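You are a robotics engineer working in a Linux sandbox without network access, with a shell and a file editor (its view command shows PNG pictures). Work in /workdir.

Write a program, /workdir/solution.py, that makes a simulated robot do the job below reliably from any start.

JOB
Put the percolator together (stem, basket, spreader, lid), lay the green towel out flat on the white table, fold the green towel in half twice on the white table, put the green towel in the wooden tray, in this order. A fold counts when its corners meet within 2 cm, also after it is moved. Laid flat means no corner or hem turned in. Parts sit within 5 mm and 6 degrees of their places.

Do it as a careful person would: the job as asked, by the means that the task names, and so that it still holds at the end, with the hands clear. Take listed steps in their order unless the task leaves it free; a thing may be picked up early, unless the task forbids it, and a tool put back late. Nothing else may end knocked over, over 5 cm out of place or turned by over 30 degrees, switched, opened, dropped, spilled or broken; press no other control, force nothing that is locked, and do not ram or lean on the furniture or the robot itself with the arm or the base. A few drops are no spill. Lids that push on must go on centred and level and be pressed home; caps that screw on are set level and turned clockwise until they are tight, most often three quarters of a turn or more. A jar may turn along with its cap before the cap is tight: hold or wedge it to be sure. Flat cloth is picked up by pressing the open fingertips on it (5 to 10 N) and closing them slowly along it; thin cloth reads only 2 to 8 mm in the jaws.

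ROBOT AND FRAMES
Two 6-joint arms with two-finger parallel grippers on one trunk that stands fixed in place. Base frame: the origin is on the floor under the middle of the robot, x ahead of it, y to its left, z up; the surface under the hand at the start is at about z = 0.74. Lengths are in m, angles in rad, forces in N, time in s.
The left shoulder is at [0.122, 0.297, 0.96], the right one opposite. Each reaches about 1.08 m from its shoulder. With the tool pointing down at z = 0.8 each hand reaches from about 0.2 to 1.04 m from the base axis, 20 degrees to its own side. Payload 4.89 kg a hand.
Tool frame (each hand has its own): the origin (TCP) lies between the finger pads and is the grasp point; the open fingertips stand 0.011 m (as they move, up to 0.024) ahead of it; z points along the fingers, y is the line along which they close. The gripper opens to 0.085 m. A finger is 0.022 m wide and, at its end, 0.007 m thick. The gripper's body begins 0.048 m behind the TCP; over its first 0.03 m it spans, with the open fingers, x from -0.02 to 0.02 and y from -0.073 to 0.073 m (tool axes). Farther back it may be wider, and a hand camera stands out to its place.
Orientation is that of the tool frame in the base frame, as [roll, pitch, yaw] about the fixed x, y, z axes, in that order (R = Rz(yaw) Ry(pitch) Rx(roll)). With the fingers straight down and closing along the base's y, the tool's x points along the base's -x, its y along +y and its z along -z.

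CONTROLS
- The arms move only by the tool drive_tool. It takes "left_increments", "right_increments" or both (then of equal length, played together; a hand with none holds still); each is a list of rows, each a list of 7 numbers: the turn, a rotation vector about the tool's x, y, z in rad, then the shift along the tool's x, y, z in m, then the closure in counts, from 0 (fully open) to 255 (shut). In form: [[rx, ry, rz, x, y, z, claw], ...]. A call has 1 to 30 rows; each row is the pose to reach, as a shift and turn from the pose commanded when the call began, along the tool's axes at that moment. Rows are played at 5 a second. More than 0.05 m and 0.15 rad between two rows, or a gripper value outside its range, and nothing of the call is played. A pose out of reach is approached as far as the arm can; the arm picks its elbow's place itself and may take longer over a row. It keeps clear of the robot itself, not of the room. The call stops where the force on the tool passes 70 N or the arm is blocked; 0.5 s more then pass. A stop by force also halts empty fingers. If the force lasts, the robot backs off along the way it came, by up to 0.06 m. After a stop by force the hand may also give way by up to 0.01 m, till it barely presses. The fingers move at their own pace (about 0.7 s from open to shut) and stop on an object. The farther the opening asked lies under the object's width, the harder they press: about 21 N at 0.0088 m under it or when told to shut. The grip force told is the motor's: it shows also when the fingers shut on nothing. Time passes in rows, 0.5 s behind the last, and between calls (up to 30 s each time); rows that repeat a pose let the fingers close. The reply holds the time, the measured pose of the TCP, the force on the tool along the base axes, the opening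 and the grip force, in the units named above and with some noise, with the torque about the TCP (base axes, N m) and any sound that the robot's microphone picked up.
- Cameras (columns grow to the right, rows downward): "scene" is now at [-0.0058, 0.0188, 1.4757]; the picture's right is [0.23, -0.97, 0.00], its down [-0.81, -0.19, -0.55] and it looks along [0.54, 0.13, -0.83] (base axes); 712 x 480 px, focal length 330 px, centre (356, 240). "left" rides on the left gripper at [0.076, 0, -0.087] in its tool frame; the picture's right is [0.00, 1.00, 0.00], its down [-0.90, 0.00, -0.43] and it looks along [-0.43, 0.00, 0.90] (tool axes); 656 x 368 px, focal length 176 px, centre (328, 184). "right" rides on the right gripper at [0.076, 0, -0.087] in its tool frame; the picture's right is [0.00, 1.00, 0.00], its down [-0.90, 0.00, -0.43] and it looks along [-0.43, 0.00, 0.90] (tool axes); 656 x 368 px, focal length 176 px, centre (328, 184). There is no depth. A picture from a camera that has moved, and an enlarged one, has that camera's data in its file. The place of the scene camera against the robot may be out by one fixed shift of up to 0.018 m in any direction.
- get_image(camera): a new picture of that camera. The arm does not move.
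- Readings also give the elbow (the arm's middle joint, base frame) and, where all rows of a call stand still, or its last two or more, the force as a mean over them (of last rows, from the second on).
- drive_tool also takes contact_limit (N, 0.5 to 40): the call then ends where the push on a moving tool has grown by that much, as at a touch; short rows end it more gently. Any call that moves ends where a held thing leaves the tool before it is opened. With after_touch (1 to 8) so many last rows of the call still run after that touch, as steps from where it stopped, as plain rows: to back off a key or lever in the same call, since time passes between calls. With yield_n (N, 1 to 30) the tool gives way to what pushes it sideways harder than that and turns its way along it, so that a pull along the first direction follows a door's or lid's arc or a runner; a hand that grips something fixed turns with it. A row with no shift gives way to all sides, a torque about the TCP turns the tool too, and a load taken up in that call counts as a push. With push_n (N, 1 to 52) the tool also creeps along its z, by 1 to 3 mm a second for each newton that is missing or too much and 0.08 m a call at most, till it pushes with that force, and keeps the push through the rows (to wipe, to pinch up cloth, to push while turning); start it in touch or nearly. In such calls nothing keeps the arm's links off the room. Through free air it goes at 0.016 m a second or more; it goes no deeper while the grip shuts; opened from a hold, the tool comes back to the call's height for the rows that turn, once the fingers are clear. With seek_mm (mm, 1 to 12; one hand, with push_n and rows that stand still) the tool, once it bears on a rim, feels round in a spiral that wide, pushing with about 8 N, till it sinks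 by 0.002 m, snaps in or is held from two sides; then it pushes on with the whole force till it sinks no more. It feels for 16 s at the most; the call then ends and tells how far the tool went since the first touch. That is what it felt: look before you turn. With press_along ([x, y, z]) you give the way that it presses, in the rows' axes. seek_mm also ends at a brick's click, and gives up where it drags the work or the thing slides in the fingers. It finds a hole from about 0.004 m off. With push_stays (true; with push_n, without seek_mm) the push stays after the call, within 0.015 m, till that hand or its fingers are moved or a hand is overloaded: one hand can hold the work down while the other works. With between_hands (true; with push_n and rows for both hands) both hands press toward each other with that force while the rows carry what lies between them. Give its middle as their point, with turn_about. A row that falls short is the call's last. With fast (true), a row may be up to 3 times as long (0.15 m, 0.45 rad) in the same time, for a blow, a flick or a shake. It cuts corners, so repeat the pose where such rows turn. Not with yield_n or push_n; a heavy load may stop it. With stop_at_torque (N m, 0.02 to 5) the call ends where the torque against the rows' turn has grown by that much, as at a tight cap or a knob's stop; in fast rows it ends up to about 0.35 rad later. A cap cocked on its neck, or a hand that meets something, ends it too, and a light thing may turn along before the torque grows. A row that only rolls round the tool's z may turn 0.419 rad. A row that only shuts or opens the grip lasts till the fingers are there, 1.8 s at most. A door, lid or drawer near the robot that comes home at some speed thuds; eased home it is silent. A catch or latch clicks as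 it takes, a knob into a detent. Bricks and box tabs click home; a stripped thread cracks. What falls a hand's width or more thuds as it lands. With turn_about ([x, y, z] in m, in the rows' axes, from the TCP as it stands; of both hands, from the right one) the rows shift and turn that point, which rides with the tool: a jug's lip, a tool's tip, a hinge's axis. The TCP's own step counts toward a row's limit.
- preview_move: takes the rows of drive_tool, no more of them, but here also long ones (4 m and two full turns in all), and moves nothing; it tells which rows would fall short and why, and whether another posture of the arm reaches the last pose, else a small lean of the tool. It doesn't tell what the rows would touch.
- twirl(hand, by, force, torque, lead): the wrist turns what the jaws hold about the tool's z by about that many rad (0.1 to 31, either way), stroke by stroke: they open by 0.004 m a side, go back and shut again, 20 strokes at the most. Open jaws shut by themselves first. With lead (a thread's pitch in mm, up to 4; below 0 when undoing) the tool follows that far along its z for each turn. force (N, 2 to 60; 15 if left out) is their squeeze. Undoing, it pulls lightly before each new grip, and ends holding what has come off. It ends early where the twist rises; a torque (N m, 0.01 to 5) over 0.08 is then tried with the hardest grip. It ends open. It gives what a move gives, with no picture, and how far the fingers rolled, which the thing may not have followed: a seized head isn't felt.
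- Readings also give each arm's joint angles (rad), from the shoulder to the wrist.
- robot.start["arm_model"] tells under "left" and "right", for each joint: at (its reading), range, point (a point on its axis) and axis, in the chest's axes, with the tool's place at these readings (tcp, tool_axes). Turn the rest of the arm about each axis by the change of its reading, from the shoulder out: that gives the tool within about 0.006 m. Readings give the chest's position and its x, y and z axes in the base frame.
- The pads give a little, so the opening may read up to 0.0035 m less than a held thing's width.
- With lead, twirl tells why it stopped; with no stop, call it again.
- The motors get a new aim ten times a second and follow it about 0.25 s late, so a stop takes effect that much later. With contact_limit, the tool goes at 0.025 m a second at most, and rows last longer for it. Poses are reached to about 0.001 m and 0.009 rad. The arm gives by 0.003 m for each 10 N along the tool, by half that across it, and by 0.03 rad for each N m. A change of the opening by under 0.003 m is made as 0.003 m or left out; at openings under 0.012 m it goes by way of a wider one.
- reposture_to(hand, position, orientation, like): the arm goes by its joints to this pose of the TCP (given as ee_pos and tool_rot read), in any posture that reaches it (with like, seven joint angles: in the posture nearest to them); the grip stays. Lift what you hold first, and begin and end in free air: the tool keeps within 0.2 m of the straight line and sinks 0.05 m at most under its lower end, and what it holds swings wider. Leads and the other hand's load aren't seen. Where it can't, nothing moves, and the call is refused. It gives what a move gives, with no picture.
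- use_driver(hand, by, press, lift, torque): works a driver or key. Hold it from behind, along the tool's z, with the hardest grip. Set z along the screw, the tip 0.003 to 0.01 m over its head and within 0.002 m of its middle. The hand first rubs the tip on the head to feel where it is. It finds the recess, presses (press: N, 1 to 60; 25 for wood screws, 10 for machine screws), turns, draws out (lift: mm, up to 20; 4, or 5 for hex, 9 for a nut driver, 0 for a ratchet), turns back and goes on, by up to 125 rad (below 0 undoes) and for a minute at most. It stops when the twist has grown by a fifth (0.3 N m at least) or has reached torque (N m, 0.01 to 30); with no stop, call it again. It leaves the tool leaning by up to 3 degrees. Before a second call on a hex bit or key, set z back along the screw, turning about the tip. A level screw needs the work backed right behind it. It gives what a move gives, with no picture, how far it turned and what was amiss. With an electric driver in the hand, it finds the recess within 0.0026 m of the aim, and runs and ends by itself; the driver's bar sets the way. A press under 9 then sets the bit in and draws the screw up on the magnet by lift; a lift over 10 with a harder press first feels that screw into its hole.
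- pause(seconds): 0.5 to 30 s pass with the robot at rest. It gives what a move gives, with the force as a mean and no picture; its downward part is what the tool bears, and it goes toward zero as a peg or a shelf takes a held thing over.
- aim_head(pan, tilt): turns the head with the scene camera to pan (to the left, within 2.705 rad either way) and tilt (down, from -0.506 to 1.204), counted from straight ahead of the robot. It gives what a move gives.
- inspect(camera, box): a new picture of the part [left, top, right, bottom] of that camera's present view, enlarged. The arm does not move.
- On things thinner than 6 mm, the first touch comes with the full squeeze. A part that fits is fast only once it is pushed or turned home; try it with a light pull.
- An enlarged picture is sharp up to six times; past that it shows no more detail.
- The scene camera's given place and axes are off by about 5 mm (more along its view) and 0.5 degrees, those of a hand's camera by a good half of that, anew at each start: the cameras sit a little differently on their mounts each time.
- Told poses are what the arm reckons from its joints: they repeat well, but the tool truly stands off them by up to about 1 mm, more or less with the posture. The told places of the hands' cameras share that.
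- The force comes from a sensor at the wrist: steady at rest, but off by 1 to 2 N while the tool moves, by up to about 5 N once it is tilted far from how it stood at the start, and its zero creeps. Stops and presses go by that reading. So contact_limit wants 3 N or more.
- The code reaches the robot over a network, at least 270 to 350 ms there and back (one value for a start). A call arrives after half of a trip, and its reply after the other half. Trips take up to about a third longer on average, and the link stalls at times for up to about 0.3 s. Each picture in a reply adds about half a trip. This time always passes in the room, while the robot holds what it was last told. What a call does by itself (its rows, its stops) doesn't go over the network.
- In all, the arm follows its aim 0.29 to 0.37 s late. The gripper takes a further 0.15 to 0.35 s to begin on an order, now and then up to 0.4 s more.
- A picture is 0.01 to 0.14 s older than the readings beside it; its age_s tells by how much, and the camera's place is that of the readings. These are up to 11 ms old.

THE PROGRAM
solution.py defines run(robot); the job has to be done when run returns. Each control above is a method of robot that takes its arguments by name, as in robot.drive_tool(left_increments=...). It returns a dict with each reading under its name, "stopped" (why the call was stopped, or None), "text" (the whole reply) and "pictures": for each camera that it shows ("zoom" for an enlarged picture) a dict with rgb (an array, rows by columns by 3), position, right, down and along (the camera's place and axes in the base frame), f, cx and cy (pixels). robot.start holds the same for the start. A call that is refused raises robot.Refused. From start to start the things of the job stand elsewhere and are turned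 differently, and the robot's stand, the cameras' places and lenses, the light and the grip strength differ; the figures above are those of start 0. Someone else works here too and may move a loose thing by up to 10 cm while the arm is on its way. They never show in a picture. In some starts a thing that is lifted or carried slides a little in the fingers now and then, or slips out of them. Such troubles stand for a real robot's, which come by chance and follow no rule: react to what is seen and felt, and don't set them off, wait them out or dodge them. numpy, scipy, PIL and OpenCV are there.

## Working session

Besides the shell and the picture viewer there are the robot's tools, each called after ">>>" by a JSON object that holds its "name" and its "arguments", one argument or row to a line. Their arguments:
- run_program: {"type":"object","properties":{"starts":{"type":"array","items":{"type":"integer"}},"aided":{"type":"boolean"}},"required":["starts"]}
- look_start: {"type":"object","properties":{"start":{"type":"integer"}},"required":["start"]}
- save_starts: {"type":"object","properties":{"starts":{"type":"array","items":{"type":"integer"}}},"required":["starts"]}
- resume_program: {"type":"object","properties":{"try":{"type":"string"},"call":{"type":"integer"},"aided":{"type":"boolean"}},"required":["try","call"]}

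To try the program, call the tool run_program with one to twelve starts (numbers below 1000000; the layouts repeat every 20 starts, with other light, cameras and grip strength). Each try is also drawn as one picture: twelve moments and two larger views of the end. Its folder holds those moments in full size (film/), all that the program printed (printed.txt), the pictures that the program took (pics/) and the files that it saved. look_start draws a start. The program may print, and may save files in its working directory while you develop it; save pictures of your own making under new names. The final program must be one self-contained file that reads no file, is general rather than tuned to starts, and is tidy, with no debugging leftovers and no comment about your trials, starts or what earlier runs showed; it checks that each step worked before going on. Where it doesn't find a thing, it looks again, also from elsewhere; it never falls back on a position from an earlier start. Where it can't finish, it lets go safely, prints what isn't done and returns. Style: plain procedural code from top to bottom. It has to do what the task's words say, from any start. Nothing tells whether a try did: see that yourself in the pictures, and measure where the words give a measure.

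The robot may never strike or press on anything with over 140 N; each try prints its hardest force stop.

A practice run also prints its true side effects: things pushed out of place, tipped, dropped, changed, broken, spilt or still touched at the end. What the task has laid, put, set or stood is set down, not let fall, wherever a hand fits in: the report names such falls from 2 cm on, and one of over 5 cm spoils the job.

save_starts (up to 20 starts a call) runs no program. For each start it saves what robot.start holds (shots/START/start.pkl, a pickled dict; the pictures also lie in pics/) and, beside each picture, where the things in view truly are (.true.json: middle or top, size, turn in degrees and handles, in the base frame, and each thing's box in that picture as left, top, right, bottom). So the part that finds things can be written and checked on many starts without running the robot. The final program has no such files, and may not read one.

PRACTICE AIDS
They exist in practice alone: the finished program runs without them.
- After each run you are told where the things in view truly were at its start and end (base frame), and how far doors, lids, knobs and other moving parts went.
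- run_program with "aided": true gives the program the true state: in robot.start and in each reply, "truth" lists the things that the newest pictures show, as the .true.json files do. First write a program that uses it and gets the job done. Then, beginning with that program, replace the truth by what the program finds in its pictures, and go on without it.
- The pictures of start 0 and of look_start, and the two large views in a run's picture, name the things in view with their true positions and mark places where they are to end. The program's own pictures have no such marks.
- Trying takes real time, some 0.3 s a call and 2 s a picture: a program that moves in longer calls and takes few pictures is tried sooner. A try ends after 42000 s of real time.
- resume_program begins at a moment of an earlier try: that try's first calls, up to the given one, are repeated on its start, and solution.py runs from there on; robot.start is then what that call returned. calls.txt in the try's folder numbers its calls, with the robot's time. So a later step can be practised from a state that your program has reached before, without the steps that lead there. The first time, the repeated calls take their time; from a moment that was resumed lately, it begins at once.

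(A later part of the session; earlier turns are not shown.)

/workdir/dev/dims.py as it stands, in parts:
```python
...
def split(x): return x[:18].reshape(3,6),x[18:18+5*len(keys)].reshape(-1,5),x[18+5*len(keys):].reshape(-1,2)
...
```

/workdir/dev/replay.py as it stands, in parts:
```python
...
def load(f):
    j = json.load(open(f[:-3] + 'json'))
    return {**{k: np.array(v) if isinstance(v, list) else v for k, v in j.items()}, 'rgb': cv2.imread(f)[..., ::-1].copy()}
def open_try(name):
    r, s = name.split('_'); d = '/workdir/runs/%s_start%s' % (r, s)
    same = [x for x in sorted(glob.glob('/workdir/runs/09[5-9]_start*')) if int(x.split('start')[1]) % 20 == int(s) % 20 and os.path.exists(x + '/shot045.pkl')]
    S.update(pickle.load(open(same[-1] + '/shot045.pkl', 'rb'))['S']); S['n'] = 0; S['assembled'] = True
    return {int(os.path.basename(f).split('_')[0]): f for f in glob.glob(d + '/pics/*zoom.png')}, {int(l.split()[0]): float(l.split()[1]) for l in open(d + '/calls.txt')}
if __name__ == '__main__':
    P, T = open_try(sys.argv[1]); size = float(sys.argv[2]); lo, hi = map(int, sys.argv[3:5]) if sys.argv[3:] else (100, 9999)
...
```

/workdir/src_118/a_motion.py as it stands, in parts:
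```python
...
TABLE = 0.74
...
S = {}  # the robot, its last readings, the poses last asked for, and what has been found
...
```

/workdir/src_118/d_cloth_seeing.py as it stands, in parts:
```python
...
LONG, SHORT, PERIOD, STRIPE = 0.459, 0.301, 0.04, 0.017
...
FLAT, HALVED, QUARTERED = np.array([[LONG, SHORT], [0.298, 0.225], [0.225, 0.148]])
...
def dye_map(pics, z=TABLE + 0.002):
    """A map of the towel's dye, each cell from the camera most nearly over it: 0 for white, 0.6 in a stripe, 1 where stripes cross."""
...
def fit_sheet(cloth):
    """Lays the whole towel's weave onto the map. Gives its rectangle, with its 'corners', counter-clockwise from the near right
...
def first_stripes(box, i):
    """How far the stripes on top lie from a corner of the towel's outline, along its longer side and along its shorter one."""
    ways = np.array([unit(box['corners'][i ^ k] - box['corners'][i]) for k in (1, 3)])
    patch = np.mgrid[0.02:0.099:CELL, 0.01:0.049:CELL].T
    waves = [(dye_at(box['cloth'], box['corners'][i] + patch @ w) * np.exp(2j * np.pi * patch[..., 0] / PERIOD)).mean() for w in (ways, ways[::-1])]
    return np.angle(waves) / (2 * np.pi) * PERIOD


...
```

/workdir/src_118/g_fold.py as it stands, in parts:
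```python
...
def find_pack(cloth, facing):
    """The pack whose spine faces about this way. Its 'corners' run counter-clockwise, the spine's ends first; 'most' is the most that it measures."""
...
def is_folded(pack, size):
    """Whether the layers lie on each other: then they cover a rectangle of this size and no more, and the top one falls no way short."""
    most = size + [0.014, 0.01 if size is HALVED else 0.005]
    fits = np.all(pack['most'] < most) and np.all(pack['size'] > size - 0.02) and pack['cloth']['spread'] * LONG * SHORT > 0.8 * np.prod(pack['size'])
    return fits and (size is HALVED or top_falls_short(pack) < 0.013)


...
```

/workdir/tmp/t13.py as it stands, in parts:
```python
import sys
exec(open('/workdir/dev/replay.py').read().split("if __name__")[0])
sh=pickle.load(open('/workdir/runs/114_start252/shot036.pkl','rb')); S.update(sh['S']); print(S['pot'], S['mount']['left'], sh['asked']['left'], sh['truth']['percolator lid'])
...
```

View /workdir/tmp/b.png

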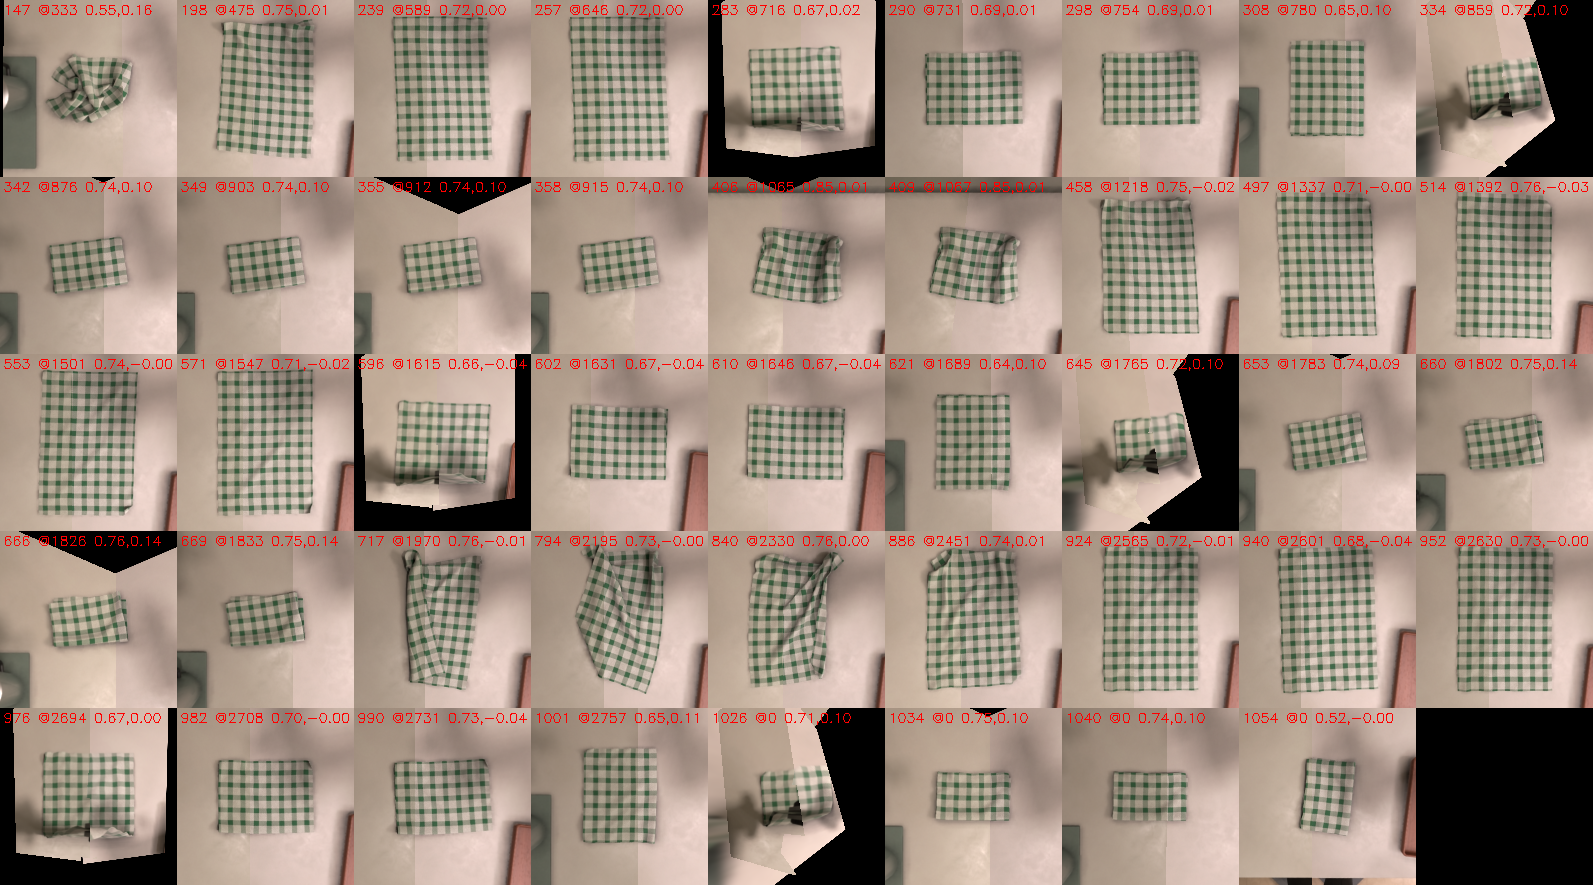

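View /workdir/tmp/a.png

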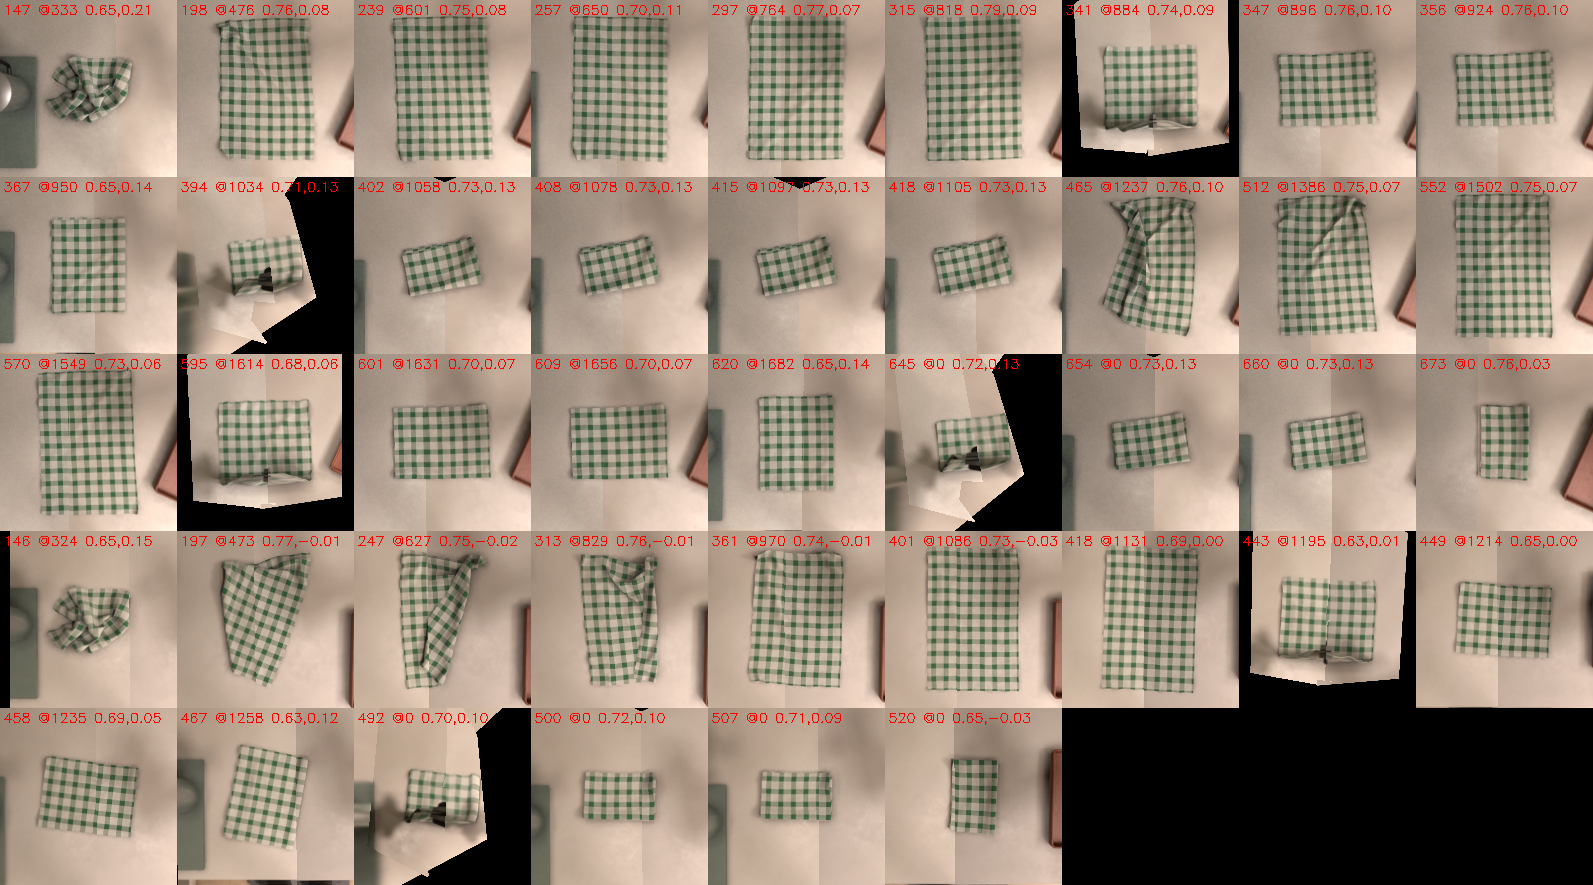

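```bash
cd /workdir && cat > tmp/t16.py <<'EOF'
import sys
exec(open('/workdir/dev/replay.py').read().split("if __name__")[0])
def dbg(*a): pass
print(HALVED,QUARTERED)
for name,flat,ks in (('118_268',446,(528,535)),('118_268',865,(946,952)),('118_272',257,(342,349)),('118_272',571,(653,660)),('118_272',952,(1034,1040)),('118_270',315,(402,408)),('118_270',570,(654,660)),('118_269',418,(500,507))):
    P,T=open_try(name)
    S['stripes']=first_stripes(fit_sheet(dye_map([load(P[flat]),load(P[flat+1])])),2)
    for k in ks:
        p=find_pack(dye_map([load(P[k]),load(P[k+1])],TABLE+0.008),np.pi)
        print(name,k,'most',(p['most']*1000).round(),'step',(1000*((first_stripes(p,3)-S['stripes']+0.01)%PERIOD-0.01)).round(),is_folded(p,QUARTERED))
rows=[]
for s,n in ((260,44),(262,44),(267,44),(268,44)):
    P,T=open_try('118_%d'%s); K=sorted(P); first=next(k for k in K if k+1 in P); K=[k for k in K if k<first][15:]
    print(s,len(K))
    ims=[]
    for k in K:
        im=cv2.resize(cv2.imread(P[k]),(178,100)); im=np.clip(im*200./np.percentile(im,95),0,255).astype(np.uint8); cv2.putText(im,'%d %d'%(s,k),(2,11),0,0.38,(0,0,255),1); ims.append(im)
    ims+=[0*ims[0]]*(-len(ims)%9); rows+=[np.hstack(ims[i:i+9]) for i in range(0,len(ims),9)]
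cv2.imwrite('/workdir/tmp/a.png',np.vstack(rows))
for s in (261,263,264,265,266,269,270,272):
    P,T=open_try('118_%d'%s); K=sorted(P); first=next(k for k in K if k+1 in P); print(s,len([k for k in K if k<first][15:]),end='; ')
EOF
python3 tmp/t16.py
```

```text
[0.298 0.225] [0.225 0.148]
118_268 528 most [227. 149.] step [ 2. 14.] False
118_268 535 most [233. 148.] step [ 2. 13.] False
118_268 946 most [226. 150.] step [2. 7.] True
118_268 952 most [228. 152.] step [2. 7.] True
118_272 342 most [233. 152.] step [4. 2.] True
118_272 349 most [232. 154.] step [5. 2.] False
118_272 653 most [234. 146.] step [0. 2.] True
118_272 660 most [244. 154.] step [-3. 19.] False
118_272 1034 most [232. 150.] step [2. 5.] True
118_272 1040 most [232. 149.] step [1. 5.] True
118_270 402 most [232. 145.] step [-1. 16.] False
118_270 408 most [231. 146.] step [-0. 17.] False
118_270 654 most [235. 147.] step [3. 4.] True
118_270 660 most [236. 149.] step [3. 6.] True
118_269 500 most [223. 146.] step [ 4. -0.] True
118_269 507 most [222. 147.] step [ 2. -0.] True
260 29
262 27
267 28
268 30
261 20; 263 20; 264 20; 265 20; 266 21; 269 20; 270 20; 272 20; 
```

View /workdir/tmp/a.png

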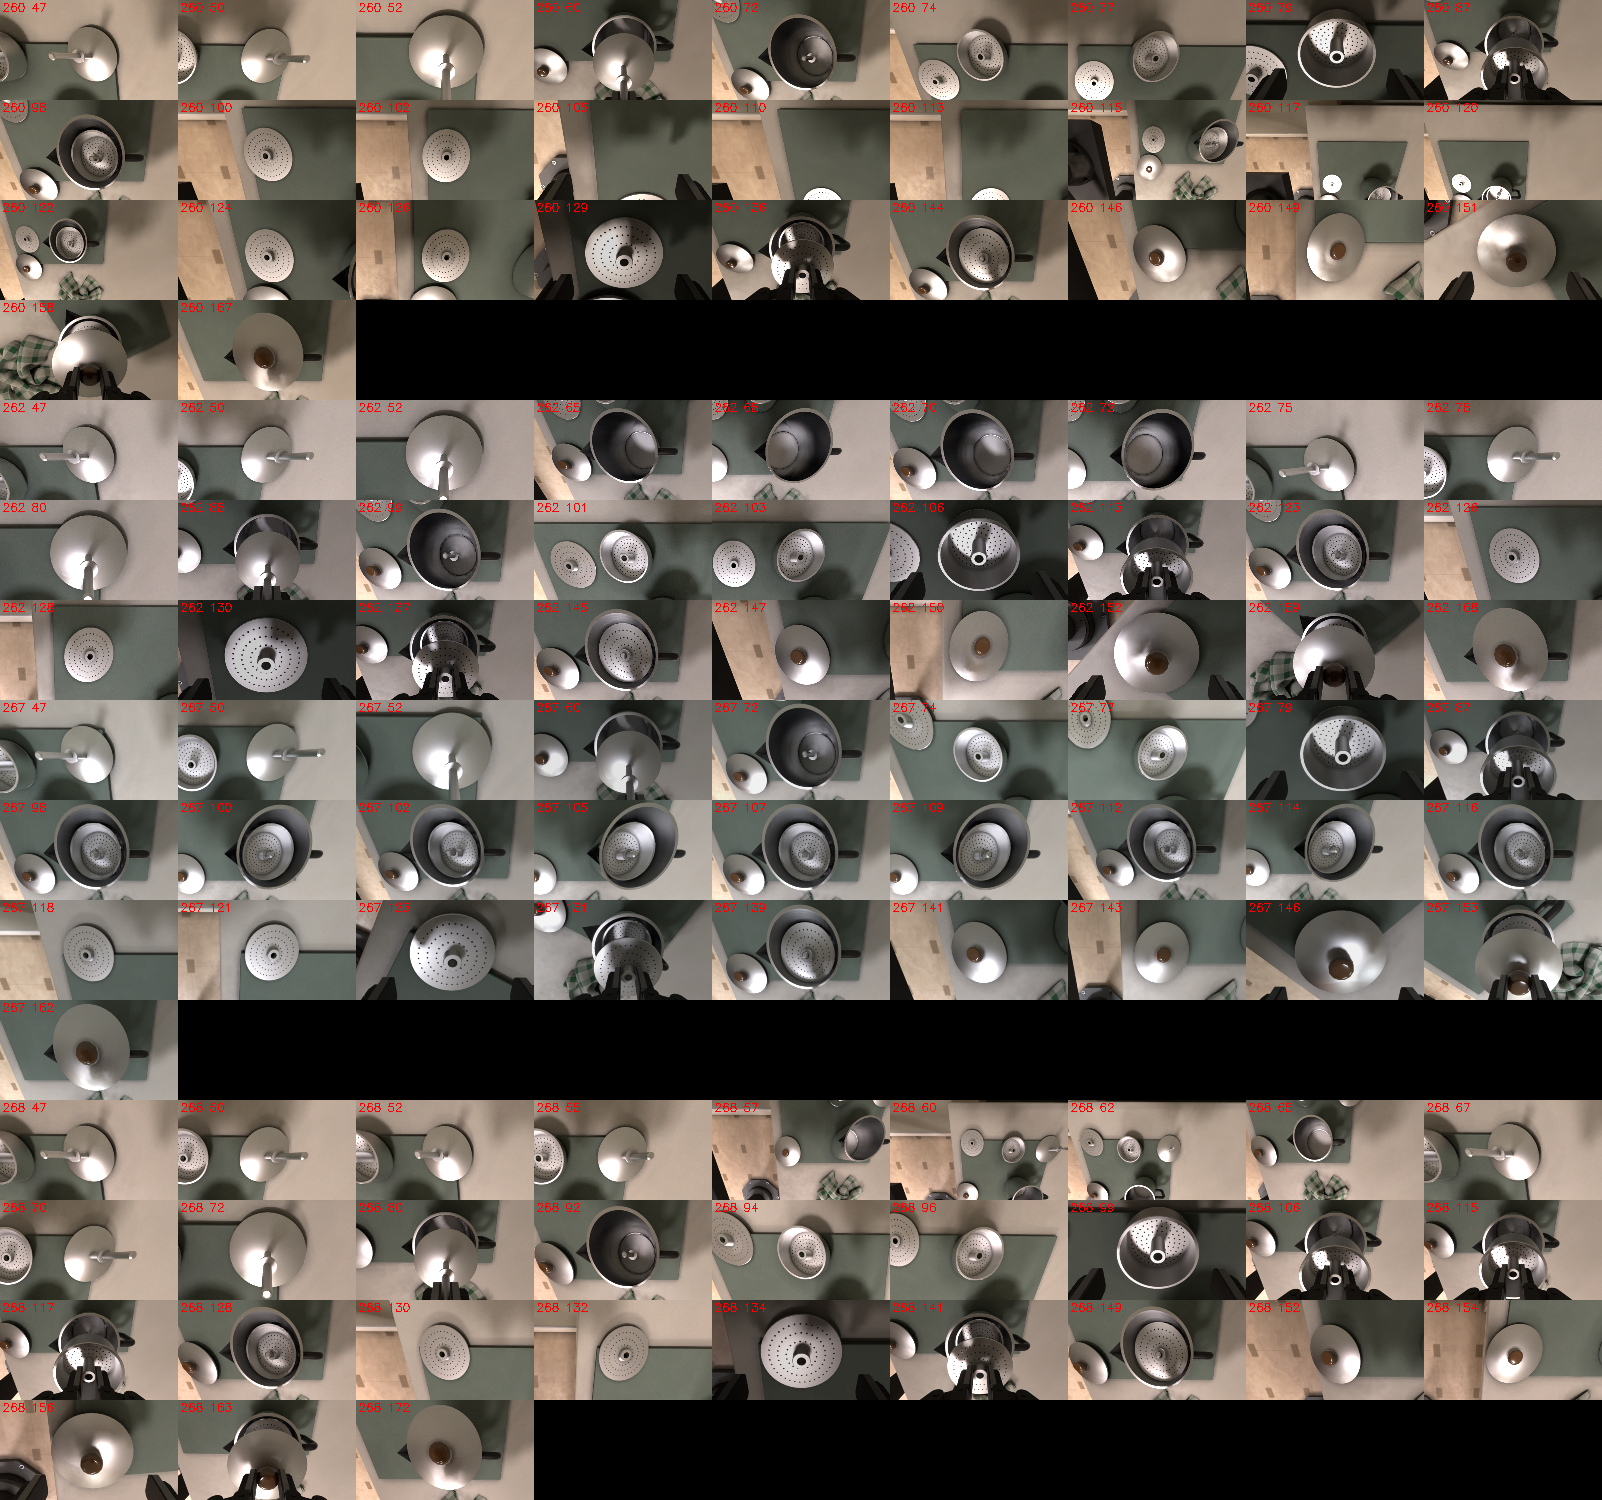

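```bash
cd /workdir && cmp solution.py tmp/final_118.py && cmp solution.py runs/118_start272/solution.py && python3 -m py_compile solution.py && echo same; grep -n "^import\|^from" solution.py; grep -ciE "dbg|pickle|open\(|truth|imwrite" solution.py
```

```text
same
6:import math
7:import re
9:import cv2
10:import numpy as np
11:from scipy.optimize import least_squares
12:from scipy.signal import fftconvolve
13:from scipy.spatial.distance import cdist
14:from scipy.spatial.transform import Rotation as Rot
0
```

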